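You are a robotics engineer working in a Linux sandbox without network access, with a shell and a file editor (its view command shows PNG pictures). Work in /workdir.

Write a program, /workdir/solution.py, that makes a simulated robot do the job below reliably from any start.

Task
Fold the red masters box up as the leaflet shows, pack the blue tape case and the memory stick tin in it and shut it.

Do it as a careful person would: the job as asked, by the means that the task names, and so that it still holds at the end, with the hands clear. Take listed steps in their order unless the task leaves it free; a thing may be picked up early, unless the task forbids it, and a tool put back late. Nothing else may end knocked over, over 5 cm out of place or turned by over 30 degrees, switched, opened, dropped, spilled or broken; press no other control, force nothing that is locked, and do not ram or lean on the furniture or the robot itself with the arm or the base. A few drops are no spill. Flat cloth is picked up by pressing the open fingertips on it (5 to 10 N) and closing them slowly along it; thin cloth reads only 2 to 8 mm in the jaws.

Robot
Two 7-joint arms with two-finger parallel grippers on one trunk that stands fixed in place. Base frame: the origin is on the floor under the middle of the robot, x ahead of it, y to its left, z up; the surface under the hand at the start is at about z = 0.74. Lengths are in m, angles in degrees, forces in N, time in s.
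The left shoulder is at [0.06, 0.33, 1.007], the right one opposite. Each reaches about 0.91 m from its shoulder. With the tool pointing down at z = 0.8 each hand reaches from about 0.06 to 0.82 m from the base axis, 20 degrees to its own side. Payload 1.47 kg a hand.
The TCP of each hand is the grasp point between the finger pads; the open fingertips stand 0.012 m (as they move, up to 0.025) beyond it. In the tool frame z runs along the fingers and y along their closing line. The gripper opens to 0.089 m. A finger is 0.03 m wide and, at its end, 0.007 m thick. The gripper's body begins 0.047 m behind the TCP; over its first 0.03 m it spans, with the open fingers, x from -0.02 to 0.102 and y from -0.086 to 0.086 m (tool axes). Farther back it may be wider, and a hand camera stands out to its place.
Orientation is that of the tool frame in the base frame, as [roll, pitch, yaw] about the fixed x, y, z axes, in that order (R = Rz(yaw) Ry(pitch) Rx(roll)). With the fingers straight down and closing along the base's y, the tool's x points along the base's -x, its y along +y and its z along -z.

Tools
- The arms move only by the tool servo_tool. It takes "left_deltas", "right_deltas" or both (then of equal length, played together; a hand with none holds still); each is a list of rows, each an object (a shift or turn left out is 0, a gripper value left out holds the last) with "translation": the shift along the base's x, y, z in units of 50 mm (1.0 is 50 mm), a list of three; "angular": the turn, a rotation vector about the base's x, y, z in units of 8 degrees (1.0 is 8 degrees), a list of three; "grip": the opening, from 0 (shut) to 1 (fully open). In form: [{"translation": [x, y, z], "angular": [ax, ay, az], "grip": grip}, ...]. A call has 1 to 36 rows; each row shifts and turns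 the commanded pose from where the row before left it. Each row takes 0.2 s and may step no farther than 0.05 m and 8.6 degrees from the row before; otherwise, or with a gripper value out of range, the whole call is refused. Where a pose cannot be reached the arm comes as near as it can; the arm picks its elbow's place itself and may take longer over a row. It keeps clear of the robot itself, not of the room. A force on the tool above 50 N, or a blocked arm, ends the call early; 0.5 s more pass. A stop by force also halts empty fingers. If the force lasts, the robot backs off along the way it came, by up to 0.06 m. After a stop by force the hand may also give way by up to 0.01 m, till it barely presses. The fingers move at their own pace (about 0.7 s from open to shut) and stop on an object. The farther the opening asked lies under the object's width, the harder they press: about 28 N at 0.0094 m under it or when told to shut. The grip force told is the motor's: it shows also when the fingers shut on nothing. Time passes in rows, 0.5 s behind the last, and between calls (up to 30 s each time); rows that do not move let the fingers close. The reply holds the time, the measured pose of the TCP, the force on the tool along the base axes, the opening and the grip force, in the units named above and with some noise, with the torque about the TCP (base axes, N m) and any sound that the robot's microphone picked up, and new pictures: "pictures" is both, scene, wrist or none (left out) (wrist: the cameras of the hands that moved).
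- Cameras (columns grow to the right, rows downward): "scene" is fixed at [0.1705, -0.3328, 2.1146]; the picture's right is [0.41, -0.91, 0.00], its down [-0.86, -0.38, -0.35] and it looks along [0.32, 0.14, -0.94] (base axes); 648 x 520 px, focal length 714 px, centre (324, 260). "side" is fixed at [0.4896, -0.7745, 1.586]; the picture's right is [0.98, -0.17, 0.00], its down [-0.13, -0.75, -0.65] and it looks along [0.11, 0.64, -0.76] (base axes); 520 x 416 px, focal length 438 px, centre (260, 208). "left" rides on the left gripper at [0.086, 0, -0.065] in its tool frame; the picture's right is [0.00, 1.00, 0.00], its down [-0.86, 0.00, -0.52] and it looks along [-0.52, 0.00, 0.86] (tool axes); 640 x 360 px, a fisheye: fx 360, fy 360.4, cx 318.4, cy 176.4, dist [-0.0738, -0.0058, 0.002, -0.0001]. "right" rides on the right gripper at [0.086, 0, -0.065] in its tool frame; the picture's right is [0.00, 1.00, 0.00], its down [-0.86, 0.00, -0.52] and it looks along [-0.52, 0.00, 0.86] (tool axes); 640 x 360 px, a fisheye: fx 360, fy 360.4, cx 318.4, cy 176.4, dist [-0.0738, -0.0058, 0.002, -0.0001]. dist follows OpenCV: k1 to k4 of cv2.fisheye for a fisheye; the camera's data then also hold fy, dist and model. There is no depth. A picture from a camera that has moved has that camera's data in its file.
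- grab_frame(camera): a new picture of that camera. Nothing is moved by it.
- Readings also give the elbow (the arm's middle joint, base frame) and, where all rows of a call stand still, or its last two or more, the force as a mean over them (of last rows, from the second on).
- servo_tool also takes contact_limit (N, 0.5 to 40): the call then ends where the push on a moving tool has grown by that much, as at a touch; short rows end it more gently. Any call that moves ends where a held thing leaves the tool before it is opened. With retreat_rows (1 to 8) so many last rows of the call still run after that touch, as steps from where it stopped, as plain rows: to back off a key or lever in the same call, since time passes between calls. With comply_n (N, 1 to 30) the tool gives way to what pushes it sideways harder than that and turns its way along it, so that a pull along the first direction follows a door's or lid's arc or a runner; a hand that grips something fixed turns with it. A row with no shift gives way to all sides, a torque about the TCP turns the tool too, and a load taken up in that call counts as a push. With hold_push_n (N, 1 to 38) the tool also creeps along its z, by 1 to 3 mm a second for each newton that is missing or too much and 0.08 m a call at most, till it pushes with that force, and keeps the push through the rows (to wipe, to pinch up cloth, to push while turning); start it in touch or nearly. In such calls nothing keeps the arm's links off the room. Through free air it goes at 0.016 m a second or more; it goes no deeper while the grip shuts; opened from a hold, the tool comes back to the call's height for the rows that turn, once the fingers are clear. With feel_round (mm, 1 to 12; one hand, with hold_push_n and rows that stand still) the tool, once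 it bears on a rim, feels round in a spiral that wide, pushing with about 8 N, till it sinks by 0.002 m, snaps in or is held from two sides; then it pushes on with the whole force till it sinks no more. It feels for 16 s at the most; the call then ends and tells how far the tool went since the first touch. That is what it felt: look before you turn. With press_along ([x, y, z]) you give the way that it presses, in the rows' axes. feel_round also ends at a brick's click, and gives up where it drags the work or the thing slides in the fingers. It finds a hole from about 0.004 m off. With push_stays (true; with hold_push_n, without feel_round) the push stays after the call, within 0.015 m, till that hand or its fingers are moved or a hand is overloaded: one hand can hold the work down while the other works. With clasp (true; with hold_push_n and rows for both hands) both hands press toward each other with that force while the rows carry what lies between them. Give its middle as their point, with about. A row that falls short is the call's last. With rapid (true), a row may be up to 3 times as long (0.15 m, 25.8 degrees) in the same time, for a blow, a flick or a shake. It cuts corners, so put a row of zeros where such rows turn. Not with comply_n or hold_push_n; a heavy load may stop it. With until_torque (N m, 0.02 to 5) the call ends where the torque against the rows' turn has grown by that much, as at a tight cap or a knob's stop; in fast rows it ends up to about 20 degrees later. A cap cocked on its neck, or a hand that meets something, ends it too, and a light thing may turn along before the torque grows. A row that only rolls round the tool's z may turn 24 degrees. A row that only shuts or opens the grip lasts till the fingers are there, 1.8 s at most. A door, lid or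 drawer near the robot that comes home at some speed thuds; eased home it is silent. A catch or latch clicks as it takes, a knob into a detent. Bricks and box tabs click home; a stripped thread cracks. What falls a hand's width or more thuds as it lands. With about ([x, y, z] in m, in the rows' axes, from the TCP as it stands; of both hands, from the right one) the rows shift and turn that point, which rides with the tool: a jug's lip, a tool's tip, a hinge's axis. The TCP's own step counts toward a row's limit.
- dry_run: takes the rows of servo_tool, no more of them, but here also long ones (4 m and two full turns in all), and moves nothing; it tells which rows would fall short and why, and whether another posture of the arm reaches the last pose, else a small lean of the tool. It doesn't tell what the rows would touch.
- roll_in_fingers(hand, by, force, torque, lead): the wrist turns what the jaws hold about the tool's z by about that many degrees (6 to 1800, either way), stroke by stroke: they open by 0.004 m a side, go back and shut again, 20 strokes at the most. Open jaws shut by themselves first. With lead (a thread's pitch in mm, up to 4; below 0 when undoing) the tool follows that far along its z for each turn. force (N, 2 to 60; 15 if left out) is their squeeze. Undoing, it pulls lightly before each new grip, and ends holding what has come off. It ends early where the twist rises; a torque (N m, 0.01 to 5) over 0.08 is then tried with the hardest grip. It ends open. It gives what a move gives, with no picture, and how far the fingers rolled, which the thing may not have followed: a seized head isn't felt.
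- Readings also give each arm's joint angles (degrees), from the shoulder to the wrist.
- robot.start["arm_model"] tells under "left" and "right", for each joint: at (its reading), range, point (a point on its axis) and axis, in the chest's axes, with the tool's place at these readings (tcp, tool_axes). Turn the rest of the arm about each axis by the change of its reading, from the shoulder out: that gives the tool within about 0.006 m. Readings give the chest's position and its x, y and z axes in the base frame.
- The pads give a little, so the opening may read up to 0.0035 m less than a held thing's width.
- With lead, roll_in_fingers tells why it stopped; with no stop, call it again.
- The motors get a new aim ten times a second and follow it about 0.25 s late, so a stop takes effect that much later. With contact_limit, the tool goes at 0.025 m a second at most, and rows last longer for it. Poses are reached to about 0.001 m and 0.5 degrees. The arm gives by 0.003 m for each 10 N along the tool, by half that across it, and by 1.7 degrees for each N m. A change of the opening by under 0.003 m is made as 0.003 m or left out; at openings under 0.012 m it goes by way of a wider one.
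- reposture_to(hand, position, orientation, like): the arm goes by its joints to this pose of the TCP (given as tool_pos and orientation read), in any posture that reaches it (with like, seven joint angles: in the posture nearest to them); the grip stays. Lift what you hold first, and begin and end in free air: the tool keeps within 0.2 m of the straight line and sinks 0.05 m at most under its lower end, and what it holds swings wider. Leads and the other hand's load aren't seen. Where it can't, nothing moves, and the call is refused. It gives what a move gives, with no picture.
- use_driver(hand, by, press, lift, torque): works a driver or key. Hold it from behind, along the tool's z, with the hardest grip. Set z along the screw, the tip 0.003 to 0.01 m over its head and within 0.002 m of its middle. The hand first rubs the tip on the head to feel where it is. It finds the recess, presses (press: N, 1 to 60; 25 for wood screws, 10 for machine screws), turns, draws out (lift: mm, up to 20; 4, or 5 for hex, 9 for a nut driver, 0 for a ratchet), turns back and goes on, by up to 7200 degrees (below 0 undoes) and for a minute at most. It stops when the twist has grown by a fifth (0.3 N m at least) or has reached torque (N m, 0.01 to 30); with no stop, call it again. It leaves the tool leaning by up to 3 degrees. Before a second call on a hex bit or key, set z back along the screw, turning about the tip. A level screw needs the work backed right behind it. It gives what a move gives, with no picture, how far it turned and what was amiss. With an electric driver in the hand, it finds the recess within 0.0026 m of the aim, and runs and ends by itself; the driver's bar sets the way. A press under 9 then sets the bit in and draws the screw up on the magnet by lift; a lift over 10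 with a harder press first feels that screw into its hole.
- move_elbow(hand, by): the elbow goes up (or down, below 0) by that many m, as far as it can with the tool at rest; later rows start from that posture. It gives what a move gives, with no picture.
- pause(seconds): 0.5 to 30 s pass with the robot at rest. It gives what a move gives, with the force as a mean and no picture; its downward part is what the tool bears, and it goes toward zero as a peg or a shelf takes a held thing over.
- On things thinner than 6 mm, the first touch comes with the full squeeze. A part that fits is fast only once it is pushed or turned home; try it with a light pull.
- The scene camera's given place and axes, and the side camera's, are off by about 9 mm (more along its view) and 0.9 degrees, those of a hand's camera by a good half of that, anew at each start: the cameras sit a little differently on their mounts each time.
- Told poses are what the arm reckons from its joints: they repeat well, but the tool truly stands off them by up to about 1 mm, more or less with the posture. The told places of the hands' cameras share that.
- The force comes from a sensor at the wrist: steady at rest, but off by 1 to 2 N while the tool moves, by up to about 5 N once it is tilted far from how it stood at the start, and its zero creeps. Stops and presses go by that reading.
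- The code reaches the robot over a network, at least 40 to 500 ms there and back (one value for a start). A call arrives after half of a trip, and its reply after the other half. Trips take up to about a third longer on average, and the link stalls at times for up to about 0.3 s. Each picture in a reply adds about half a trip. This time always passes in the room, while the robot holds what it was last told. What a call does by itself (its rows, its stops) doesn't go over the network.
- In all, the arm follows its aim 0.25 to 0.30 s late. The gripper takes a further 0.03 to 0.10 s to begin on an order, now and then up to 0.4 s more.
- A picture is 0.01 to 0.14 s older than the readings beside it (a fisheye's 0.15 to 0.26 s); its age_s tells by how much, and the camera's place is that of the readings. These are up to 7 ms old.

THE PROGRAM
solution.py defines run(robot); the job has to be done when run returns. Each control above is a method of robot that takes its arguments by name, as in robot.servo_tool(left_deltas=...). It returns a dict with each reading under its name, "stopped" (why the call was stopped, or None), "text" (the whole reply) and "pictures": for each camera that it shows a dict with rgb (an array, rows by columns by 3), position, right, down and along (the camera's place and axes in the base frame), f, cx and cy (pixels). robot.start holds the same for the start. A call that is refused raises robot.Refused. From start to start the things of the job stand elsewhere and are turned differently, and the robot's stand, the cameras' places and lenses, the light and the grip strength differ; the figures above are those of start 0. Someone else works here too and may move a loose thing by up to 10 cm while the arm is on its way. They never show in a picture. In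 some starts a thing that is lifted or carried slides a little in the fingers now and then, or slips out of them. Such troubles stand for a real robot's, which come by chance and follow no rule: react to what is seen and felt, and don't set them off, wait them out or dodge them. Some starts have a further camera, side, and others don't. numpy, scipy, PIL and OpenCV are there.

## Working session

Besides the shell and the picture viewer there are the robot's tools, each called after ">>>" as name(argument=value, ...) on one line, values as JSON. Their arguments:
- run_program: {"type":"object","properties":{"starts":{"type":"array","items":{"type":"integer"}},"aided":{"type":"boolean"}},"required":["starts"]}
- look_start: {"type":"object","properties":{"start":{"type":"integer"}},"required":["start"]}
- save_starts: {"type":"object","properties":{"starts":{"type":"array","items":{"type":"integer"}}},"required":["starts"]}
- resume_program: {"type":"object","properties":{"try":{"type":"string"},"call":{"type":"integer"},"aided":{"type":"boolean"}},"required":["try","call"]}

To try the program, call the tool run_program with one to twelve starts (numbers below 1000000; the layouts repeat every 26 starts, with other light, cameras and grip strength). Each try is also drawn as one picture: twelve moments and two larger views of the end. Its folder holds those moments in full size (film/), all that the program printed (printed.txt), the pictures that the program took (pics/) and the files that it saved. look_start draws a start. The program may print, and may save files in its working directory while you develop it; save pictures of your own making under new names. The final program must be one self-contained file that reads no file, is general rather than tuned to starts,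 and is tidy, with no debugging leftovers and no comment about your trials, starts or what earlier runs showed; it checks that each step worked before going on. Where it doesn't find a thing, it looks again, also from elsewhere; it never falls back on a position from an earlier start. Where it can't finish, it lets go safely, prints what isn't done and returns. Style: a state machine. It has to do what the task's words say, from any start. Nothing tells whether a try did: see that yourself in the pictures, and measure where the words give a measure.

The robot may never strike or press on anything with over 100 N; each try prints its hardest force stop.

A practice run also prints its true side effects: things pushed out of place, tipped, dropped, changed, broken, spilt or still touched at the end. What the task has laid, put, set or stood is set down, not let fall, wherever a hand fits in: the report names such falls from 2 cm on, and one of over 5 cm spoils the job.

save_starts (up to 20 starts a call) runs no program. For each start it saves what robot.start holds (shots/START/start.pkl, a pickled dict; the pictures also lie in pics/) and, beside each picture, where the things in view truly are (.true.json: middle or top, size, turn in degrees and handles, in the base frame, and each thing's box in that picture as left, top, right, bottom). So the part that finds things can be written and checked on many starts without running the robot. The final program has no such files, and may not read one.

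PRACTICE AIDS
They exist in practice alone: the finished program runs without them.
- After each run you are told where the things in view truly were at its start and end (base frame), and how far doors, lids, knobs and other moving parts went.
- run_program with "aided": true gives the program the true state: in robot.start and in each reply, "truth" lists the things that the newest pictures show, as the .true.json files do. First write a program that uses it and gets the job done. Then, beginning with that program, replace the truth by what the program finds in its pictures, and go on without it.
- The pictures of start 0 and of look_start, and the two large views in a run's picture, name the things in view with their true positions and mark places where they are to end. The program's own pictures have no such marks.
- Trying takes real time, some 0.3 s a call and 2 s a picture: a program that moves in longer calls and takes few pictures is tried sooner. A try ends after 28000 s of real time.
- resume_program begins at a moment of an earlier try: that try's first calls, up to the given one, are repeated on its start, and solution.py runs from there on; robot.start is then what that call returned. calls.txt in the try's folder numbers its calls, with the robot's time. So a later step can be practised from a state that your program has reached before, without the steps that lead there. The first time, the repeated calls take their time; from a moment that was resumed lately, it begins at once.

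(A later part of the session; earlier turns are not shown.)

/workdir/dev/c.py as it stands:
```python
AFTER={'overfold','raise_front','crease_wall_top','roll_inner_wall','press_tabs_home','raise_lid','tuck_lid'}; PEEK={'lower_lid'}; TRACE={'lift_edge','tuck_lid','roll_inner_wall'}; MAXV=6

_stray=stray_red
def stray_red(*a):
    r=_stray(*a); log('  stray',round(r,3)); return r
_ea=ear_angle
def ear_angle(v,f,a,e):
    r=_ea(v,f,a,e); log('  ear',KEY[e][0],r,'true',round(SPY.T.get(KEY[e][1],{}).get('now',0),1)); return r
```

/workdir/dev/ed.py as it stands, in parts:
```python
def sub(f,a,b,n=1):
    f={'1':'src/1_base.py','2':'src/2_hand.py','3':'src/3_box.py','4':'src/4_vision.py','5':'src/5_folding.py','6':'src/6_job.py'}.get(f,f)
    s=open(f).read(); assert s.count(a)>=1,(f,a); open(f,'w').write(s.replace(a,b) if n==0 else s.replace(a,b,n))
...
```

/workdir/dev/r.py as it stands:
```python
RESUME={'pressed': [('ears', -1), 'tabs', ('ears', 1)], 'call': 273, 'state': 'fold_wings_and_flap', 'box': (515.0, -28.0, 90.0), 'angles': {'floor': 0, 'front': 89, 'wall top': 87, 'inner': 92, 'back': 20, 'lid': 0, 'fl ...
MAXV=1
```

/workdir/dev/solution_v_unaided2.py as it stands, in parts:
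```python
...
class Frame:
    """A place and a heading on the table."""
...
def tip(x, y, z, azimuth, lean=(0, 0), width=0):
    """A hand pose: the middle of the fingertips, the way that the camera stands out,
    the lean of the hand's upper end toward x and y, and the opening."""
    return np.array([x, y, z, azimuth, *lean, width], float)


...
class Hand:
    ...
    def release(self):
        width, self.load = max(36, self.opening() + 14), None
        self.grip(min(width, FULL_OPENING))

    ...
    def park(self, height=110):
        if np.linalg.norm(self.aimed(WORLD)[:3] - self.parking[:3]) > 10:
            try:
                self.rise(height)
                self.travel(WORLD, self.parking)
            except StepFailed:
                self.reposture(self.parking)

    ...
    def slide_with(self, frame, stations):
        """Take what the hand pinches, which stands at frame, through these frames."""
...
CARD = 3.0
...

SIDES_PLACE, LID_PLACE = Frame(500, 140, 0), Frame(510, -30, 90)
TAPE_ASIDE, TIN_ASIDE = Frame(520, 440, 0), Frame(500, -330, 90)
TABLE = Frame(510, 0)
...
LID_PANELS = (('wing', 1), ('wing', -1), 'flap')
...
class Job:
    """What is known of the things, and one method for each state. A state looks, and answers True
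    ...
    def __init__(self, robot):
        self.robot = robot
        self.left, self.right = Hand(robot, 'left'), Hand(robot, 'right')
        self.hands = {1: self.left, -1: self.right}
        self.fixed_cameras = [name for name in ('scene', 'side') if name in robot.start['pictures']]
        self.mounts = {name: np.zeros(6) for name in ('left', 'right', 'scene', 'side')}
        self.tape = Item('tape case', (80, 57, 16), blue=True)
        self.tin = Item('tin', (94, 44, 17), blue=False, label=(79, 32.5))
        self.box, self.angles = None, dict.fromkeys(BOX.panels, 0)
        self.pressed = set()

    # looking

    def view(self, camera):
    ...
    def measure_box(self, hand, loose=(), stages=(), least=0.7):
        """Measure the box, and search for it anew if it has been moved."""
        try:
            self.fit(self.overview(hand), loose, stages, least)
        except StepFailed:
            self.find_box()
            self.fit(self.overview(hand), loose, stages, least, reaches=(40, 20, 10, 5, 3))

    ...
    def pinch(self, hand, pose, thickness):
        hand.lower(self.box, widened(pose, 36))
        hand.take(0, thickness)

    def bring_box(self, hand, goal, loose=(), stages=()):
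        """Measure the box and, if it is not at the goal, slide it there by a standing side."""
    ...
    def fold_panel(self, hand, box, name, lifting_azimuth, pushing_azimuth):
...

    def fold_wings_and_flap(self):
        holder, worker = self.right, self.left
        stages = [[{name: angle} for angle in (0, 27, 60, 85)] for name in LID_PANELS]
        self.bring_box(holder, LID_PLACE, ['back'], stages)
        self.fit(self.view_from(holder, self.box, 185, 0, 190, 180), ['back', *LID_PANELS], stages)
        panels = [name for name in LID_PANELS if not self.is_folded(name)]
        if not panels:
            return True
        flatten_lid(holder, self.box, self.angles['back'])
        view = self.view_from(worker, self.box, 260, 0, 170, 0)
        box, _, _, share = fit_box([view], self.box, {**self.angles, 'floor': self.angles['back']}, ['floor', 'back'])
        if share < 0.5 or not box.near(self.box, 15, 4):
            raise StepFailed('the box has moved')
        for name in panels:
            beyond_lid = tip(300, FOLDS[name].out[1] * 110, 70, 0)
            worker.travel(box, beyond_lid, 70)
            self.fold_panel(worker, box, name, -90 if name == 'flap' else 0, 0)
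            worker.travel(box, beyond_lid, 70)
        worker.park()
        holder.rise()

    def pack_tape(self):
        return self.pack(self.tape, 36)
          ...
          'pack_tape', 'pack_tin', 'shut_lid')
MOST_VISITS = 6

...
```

```bash
cd /workdir; cat dev/ed.py; python3 - <<'E'
import sys; sys.path.insert(0,'dev')
from ed import *
sub('6',"""SIDES_PLACE, LID_PLACE = Frame(500, 140, 0), Frame(510, -30, 90)
""","""SIDES_PLACE, LID_PLACE, NEARER_LID_PLACE = Frame(500, 140, 0), Frame(510, -30, 90), Frame(487, -30, 90)
""")
sub('6',"""        self.pressed = set()

""","""        self.pressed = set()
        self.wing_places = [LID_PLACE, NEARER_LID_PLACE]

""")
sub('6',"""    def fold_wings_and_flap(self):
        holder, worker = self.right, self.left
        stages = [[{name: angle} for angle in (0, 27, 60, 85)] for name in LID_PANELS]
        self.bring_box(holder, LID_PLACE, ['back'], stages)
""","""    def fold_wings_and_flap(self):
        \"\"\"The table's edge is in the pad's way where a wing ends just short of it. So after a miss
        the box is put at another distance from that edge.\"\"\"
        holder, worker = self.right, self.left
        stages = [[{name: angle} for angle in (0, 27, 60, 85)] for name in LID_PANELS]
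        self.bring_box(holder, self.wing_places[0], ['back'], stages)
""")
sub('6',"""            self.fold_panel(worker, box, name, -90 if name == 'flap' else 0, 0)
""","""            try:
                self.fold_panel(worker, box, name, -90 if name == 'flap' else 0, 0)
            except StepFailed:
                self.wing_places.reverse()
                raise
""")
sub('6',"MOST_VISITS = 6","MOST_VISITS = 8")
E
cat > dev/e40.py <<'E'
MAXV=8
_fw=Job.fold_wings_and_flap
def _fw2(self):
    if not VISITS.get('moved'):
        VISITS['moved']=1
        self.measure_box(self.right,['back'])
        start=self.box; self.right.park()
        self.pinch(self.left,tip(0,92,14,0),CARD)
        self.left.slide_with(start,[Frame(XGOAL,-30,90)]); self.left.release(); self.box=Frame(XGOAL,-30,90)
    return _fw(self)
Job.fold_wings_and_flap=_fw2
XGOAL=522
E
./B dev/dbg.py dev/c.py dev/r.py dev/e40.py
```

```text
def sub(f,a,b,n=1):
    f={'1':'src/1_base.py','2':'src/2_hand.py','3':'src/3_box.py','4':'src/4_vision.py','5':'src/5_folding.py','6':'src/6_job.py'}.get(f,f)
    s=open(f).read(); assert s.count(a)>=1,(f,a); open(f,'w').write(s.replace(a,b) if n==0 else s.replace(a,b,n))
def cut(f,a,b,new):
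    f={'1':'src/1_base.py','2':'src/2_hand.py','3':'src/3_box.py','4':'src/4_vision.py','5':'src/5_folding.py','6':'src/6_job.py'}.get(f,f)
    s=open(f).read(); i=s.index(a); j=s.index(b,i); open(f,'w').write(s[:i]+new+s[j:])
```

>>> resume_program(try="096_start123", call=273, aided=true)

```text
start 123: the program ran to its end; ended at 1252 s after 229 calls; force stops 0; side effects: none; picture: runs/098_start123/film.png
truly, at the start (base frame, m): red masters box middle [0.605, -0.052, 0.741], turned -54.0 degrees; blue tape case middle [0.561, 0.174, 0.748], turned -89.0 degrees; red masters box inside top [0.607, -0.051, 0.743], turned -54.0 degrees; memory stick tin middle [0.565, -0.369, 0.748], turned -83.0 degrees; red masters box inner wall middle [0.496, -0.132, 0.741], turned to 0.0 degrees (shut 90.0, open 0.0); red masters box left side middle [0.54, 0.037, 0.741], turned to 0.0 degrees (shut 90.0, open 0.0); red masters box wall top middle [0.514, -0.119, 0.741], turned to 0.0 degrees (shut 90.0, open 0.0); red masters box left front ear middle [0.466, -0.017, 0.741], turned to 0.0 degrees (shut 90.0, open 0.0); red masters box front wall middle [0.532, -0.106, 0.741], turned to -0.0 degrees (shut 90.0, open 0.0); red masters box left back ear middle [0.613, 0.09, 0.741], turned to 0.0 degrees (shut 90.0, open 0.0); red masters box right front ear middle [0.597, -0.195, 0.741], turned to 0.0 degrees (shut 90.0, open 0.0); red masters box left lid wing middle [0.69, 0.135, 0.741], turned to 0.0 degrees (shut 90.0, open 0.0); red masters box right side middle [0.671, -0.141, 0.741], turned to 0.0 degrees (shut 90.0, open 0.0); red masters box back wall middle [0.679, 0.002, 0.741], turned to 0.0 degrees (shut 90.0, open 0.0); red masters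 box lid middle [0.748, 0.052, 0.741], turned to 0.0 degrees (shut 90.0, open 0.0)
truly, at the end (base frame, m): red masters box middle [0.512, -0.032, 0.741], turned 0.0 degrees; blue tape case middle [0.476, -0.02, 0.751], turned -91.0 degrees; red masters box inside top [0.512, -0.03, 0.743], turned 0.0 degrees; memory stick tin middle [0.552, -0.025, 0.751], turned -91.0 degrees
truly, parts that move: red masters box inner wall turns from 90 (shut) to 0 (open) degrees: 0 at the start, 0 to 87.7 on the way, 87.7 at the end; red masters box left side turns from 90 (shut) to 0 (open) degrees: 0 at the start, 0 to 89.7 on the way, 89.7 at the end; red masters box wall top turns from 90 (shut) to 0 (open) degrees: 0 at the start, 0 to 91.2 on the way, 91.2 at the end; red masters box left front ear turns from 90 (shut) to 0 (open) degrees: 0 at the start, 0 to 89.5 on the way, 89.5 at the end; red masters box front wall turns from 90 (shut) to 0 (open) degrees: -0 at the start, -0 to 89.2 on the way, 89.2 at the end; red masters box left back ear turns from 90 (shut) to 0 (open) degrees: 0 at the start, 0 to 90.1 on the way, 89.2 at the end; red masters box right front ear turns from 90 (shut) to 0 (open) degrees: 0 at the start, 0 to 89.5 on the way, 89.5 at the end; red masters box left lid wing turns from 90 (shut) to 0 (open) degrees: 0 at the start, -1.4 to 156.6 on the way, 90.3 at the end
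fold_wings_and_flap: the edge slipped off the pad
The box is folded, packed and shut.
```

```bash
cd /workdir; cut -c1-150 runs/098_start123/log.txt | grep -n -E "lift_e.*190\.[0 ] +[0-9]|^\[|>>|END|stray|fit measure" | head -50
```

```text
1:  fit measure 275 err [1.2 0.1] -0.2 98 BW~20 | LS=89 RS=89 LB=87 RB=85 FW=89 WT=91 IW=88 BW=20
2:[fold_wings_and_flap] call 282 t=768
3:  fit measure 286 err [1.7 0. ] 0.0 98/90/84/85/98/89/85/84/98/98/98/98 BW~19 LW~0 RW~0 FL~0 | 
6:     lift_e 297 aim [190.  108.6   0.9] at [189.5 108.3   1.1] w40.3 F [-0.3 -0.7 -0.2]  
7:     lift_e 298 aim [190.   99.6  -0.6] at [189.8 102.2   0.3] w41.5 F [0.3 5.  5.8]  
8:     lift_e 299 aim [190.   95.6  -0.2] at [189.7 101.4  -0. ] w43.2 F [-1.3 10.2  7.3]  
9:     lift_e 300 aim [190.   91.6   0.8] at [189.9 100.8   0.1] w44.7 F [-0.8 14.9  6.4]  
10:     lift_e 301 aim [190.   91.2   7.1] at [190.3 100.7   1.3] w43.2 F [-4.  11.9 -5.6]  
11:     lift_e 302 aim [190.   87.7  13.5] at [189.6  87.8  13.8] w40.3 F [-0.3 -0.6 -0.2]  
12:     lift_e 303 aim [190.  106.6  47.4] at [190.  107.1  46.9] w40.3 F [-0.  -0.7 -0.2]  
13:>> fold_wings_and_flap: the edge slipped off the pad
14:[fold_wings_and_flap1] call 308 t=829
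15:  fit measure 310 err [ 1.2 -0.4] 0.1 98/92/87/87/98/93/87/86/98/98/98/98 BW~20 LW~0 RW~0 FL~0 | LF=90 RF=90
16:  fit measure 321 err [ 1.3 -0.7] -0.3 98/90/84/84/98/91/85/85/98/98/98/98 BW~20 LW~0 RW~0 FL~0 | 
19:     lift_e 332 aim [190.  108.6   0.9] at [189.4 108.5   0.9] w40.0 F [ 0.  -0.7 -0.2]  
20:     lift_e 333 aim [190.   99.6  -0.6] at [190.   99.7   0.3] w40.0 F [-0.6  0.3  1.6]  
21:     lift_e 334 aim [190.   95.6  -1.8] at [189.6  96.9  -0.7] w41.2 F [-0.1  2.9  4.2]  
22:     lift_e 335 aim [190.   91.6  -2.1] at [189.9  96.   -1.1] w43.2 F [0.2 7.6 6.5]  LW=-1
23:     lift_e 336 aim [190.   87.6  -1.4] at [190.3  94.4  -1. ] w43.5 F [-0.1 11.   7.2]  
24:     lift_e 337 aim [190.   84.6  -0.5] at [190.7  93.8  -1.1] w44.1 F [ 1.2 14.2  6.7]  
25:     lift_e 339 aim [190.   83.6   5.9] at [192.3  91.2   1.3] w41.5 F [ 1.  11.3 -1.6]  LW=5
26:     lift_e 340 aim [190.   79.5  11.1] at [193.   88.7   5.6] w42.3 F [ 2.3 13.4 -2.3]  LW=13
27:     lift_e 341 aim [190.   77.5  16.5] at [193.2  86.7  11.6] w42.3 F [ 3.  14.3 -0.4]  LW=25
28:     lift_e 342 aim [190.   76.8  20.3] at [193.2  83.5  17.7] w42.0 F [ 4.2 11.9  1.6]  LW=38
29:     lift_e 343 aim [190.   74.4  22.4] at [192.   78.7  21.5] w41.2 F [3.  9.7 3.3]  LW=52
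30:     lift_e 344 aim [190.   71.2  24.3] at [191.   73.6  23.1] w40.3 F [2.  6.  1.8]  LW=64
31:     lift_e 345 aim [190.  106.6  47.4] at [190.1 104.9  48.5] w38.9 F [-0.4 -0.9 -0.3]  LW=31
57:[fold_wings_and_flap2] call 406 t=1037
58:  fit measure 408 err [ 1.6 -0.4] -0.7 77/78/79/92/82/81/83/92/90/91/92/92 BW~13 LW~85 RW~85 FL~60 | 
60:[pack_tape] call 410 t=1045
61:  fit measure 412 err [ 1.7 -0.1] -0.8 97 BW~20 | 
62:  fit measure 423 err [ 1.2 -0.2] -0.6 97 BW~19 | 
64:[pack_tape1] call 436 t=1110
65:  fit measure 440 err [ 1.5 -0.1] -0.6 98 BW~20 | 
67:[pack_tin] call 442 t=1121
68:  fit measure 444 err [ 1.2 -0. ] -0.6 96 BW~20 | 
70:[pack_tin1] call 455 t=1150
71:  fit measure 457 err [ 1.2 -0.5] -0.6 97 BW~20 | 
73:[shut_lid] call 459 t=1155
74:  fit measure 461 err [ 1.5 -0.1] -0.6 96/95/78/81/75/78 BW~20 LID~-1 | 
87:[shut_lid1] call 489 t=1219
88:  fit measure 493 err [ 1.8 -1.7] -0.7 58/56/75/71/60/80 BW~87 LID~94 | 
90:  stray 0.0
91:>> The box is folded, packed and shut.
92:END LS=90 RS=90 LF=90 RF=90 LB=89 RB=89 FW=89 WT=91 IW=88 BW=87 LID=96 LW=90 RW=94 FL=84
```

```bash
cd /workdir; ./B; cp solution.py dev/solution_v_unaided3.py; for r in 084_start10 087_start29 087_start32 087_start62; do echo == $r; grep -n -E "item|>>|^\[(pack|clear)|STOP" runs/$r/log.txt | cut -c1-140 | grep -B3 -A4 ">> [pc]"; done; cat src/4_vision.py | sed -n '/class Item/,$p'
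```

```text
== 084_start10
5:[clear_tape_away] call 22 t=62
6:  item tape case 25 490,124,95 true [489. 121.   8.] -85 tilt 0
7:>> clear_tape_away: the left hand does not hold its load
8:[clear_tape_away1] call 37 t=94
9:  item tape case 39 522,439,0 true [522. 440.   8.] -179 tilt 0
10:[clear_tin_away] call 39 t=97
11:  item tin 44 543,-360,97 true [ 541. -359.    8.] -83 tilt 0
== 087_start29
10:  item tin 41 519,-339,84 true [ 518. -340.    8.] -97 tilt 0
136:[pack_tape] call 367 t=926
138:  item tape case 373 520,440,0 true [521. 440.   8.] -180 tilt 0
139:>> pack_tape: the left hand does not hold its load
140:[pack_tape1] call 381 t=959
142:  item tape case 387 475,505,11 true [475. 506.   8.] -169 tilt 0
143:[pack_tape2] call 396 t=997
145:  item tape case 402 484,-10,90 true [483. -13.  11.] -91 tilt 0
== 087_start32
5:[clear_tape_away] call 22 t=59
6:  item tape case 25 444,197,12 true [441. 193.   8.] 11 tilt 0
7:>> clear_tape_away: the left hand does not hold its load
8:[clear_tape_away1] call 35 t=87
9:  item tape case 37 473,297,8 true [471. 292.   8.] 9 tilt 0
10:[clear_tape_away2] call 46 t=107
11:  item tape case 48 520,443,1 true [517. 440.   8.] 0 tilt 0
== 087_start62
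140:  item tape case 400 481,-11,88 true [482. -13.  11.] -92 tilt 0
141:[pack_tin] call 400 t=957
143:  item tin 404 540,-359,97 true [ 541. -359.    8.] -83 tilt 0
144:>> pack_tin: the right hand does not hold its load
145:[pack_tin1] call 412 t=979
147:  item tin 416 507,-275,94 true [ 507. -275.    8.] -86 tilt 0
148:[pack_tin2] call 425 t=1006
150:  item tin 429 556,-14,89 true [558. -16.  11.] -91 tilt 0
class Item:
    """A flat thing to pack. Its frame has x along its length. label is the size of a label in the
    middle of its top, which shows where the top itself is as grey as the table."""

    def __init__(self, name, size, blue, label=None):
        self.name, self.blue = name, blue
        self.length, self.width, self.height = size
        self.outlines = [size[:2], label] if label else [size[:2]]
        self.frame = None

    def corners(self):
        return self.frame.to_world([(a * self.length / 2, b * self.width / 2, 0) for a in (1, -1) for b in (1, -1)])


def top_edges(view, item, frame, reach, scale):
    """For each spot within reach mm of frame: how well the item's top would fit the edges in the view if it
    lay there along frame's x, and how sharp the fainter pair of them is. Gives the two maps and their spots."""
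    rim = int(item.length / 2 / scale) + 4
    half = (int(reach / scale) + rim) * scale
    image, points = view.from_above(frame, half, half, item.height, scale)
    seen = cv2.erode(image.any(axis=2).astype(np.uint8), np.ones((7, 7), np.uint8))
    image = np.log(cv2.GaussianBlur(image, (0, 0), 1.2 if scale < 2 else 0.7) + 20)
    slopes = [np.gradient(image, axis=axis) * seen[..., None] for axis in (0, 1)]
    slack = np.ones((1, max(3, int(3.5 / scale))))

    def edge_pair(axis, distance, length):
        band = int((length / 2 - 8) / scale) * 2 + 1
        slope = cv2.blur(slopes[axis], (1, band) if axis else (band, 1))
        edges = cv2.dilate(np.sqrt(np.linalg.norm(slope, axis=2) / scale), slack if axis else slack.T)
        apart = round(distance / 2 / scale)
        return (np.roll(edges, apart, axis) * np.roll(edges, -apart, axis))[rim:-rim, rim:-rim]

    pairs = np.array([(edge_pair(1, length, width), edge_pair(0, width, length)) for length, width in item.outlines])
    return pairs.prod(axis=1).max(axis=0), pairs.min(axis=1).max(axis=0), points[rim:-rim, rim:-rim]


def search_item(view, item, area, half_x, half_y):
    """The places in the area where the item may lie, best first."""
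    peaks, tried, places = [], [], []
    for yaw in range(0, 180, 6):
        _, score, points = top_edges(view, item, Frame(area.x, area.y, yaw), np.hypot(half_x, half_y), 2)
        score *= np.all(np.abs(area.to_local(points))[..., :2] < [half_x, half_y], axis=2)
        best = (score > FAINT / 2) & (score == cv2.dilate(score, np.ones((15, 15))))
        peaks += [(value, Frame(x, y, yaw)) for value, (x, y, _) in zip(score[best], points[best])]
    for _, frame in sorted(peaks, key=lambda peak: -peak[0]):
        if len(tried) < 12 and not any(frame.distance(other) < 20 for other in tried) \
                and colours_fit(view, item, frame):
            tried.append(frame)
            places.append(fit_item(view, item, frame, 5, 6))
    least = SHARP if view.on_hand else FAINT
    return [frame for frame, sharpness in sorted(places, key=lambda place: -place[1])
            if sharpness > least and colours_fit(view, item, frame)]


def fit_item(view, item, frame, reach=20, turn=40):
    """The place near frame where the item's top shows best, and how sharp its edges are there."""
    for scale, reach, turns in ((1, reach, np.arange(-turn, turn + 1, 3)), (0.5, 4, np.arange(-3, 3.1, 0.5))):
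        results = []
        for yaw in frame.yaw + turns:
            score, sharpness, points = top_edges(view, item, Frame(frame.x, frame.y, yaw), reach, scale)
            best = np.unravel_index(np.argmax(cv2.GaussianBlur(score, (0, 0), 1 / scale)), score.shape)
            results.append((score[best], sharpness[best], *points[best][:2], yaw))
        _, sharpness, *place = max(results)
        frame = Frame(*place)
    return frame, sharpness


def colours_fit(view, item, frame):
    """Both items bear a light label. Glare may hide the tape case's blue, but the tin never shows any."""
    top = view.from_above(frame, item.length / 2 - 3, item.width / 2 - 3, item.height, 1)[0]
    red, green, blue = cv2.split(top + 10)
    is_blue = np.mean(blue / red > 1.5 * np.percentile(blue / red, 25)) > 0.035
    labelled = np.percentile(green, 75) > 0.9 * np.median(view.rgb[::4, ::4, 1]) and np.mean(red > 1.6 * green) < 0.05
    return labelled and (item.blue or not is_blue)
```

```bash
cd /workdir; ./B; diff solution.py dev/solution_v_unaided3.py && echo plain; python3 - <<'E'
import cv2,numpy as np,glob
ims=[]
for d in sorted(glob.glob('runs/096_start*')):
    im=cv2.imread(d+'/film.png')[600:1000,70:570]
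    cv2.putText(im,d[-3:],(5,25),0,0.9,(0,255,255),2); ims.append(im)
cv2.imwrite('/tmp/m.png',np.vstack([np.hstack(ims[i:i+4]) for i in (0,4,8)]))
E
ls runs/096_start116/film
```

```text
plain
00_0s.png
01_42s.png
02_78s.png
03_132s.png
04_201s.png
05_290s.png
06_404s.png
07_558s.png
08_729s.png
09_899s.png
10_1052s.png
11_1194s.png
```

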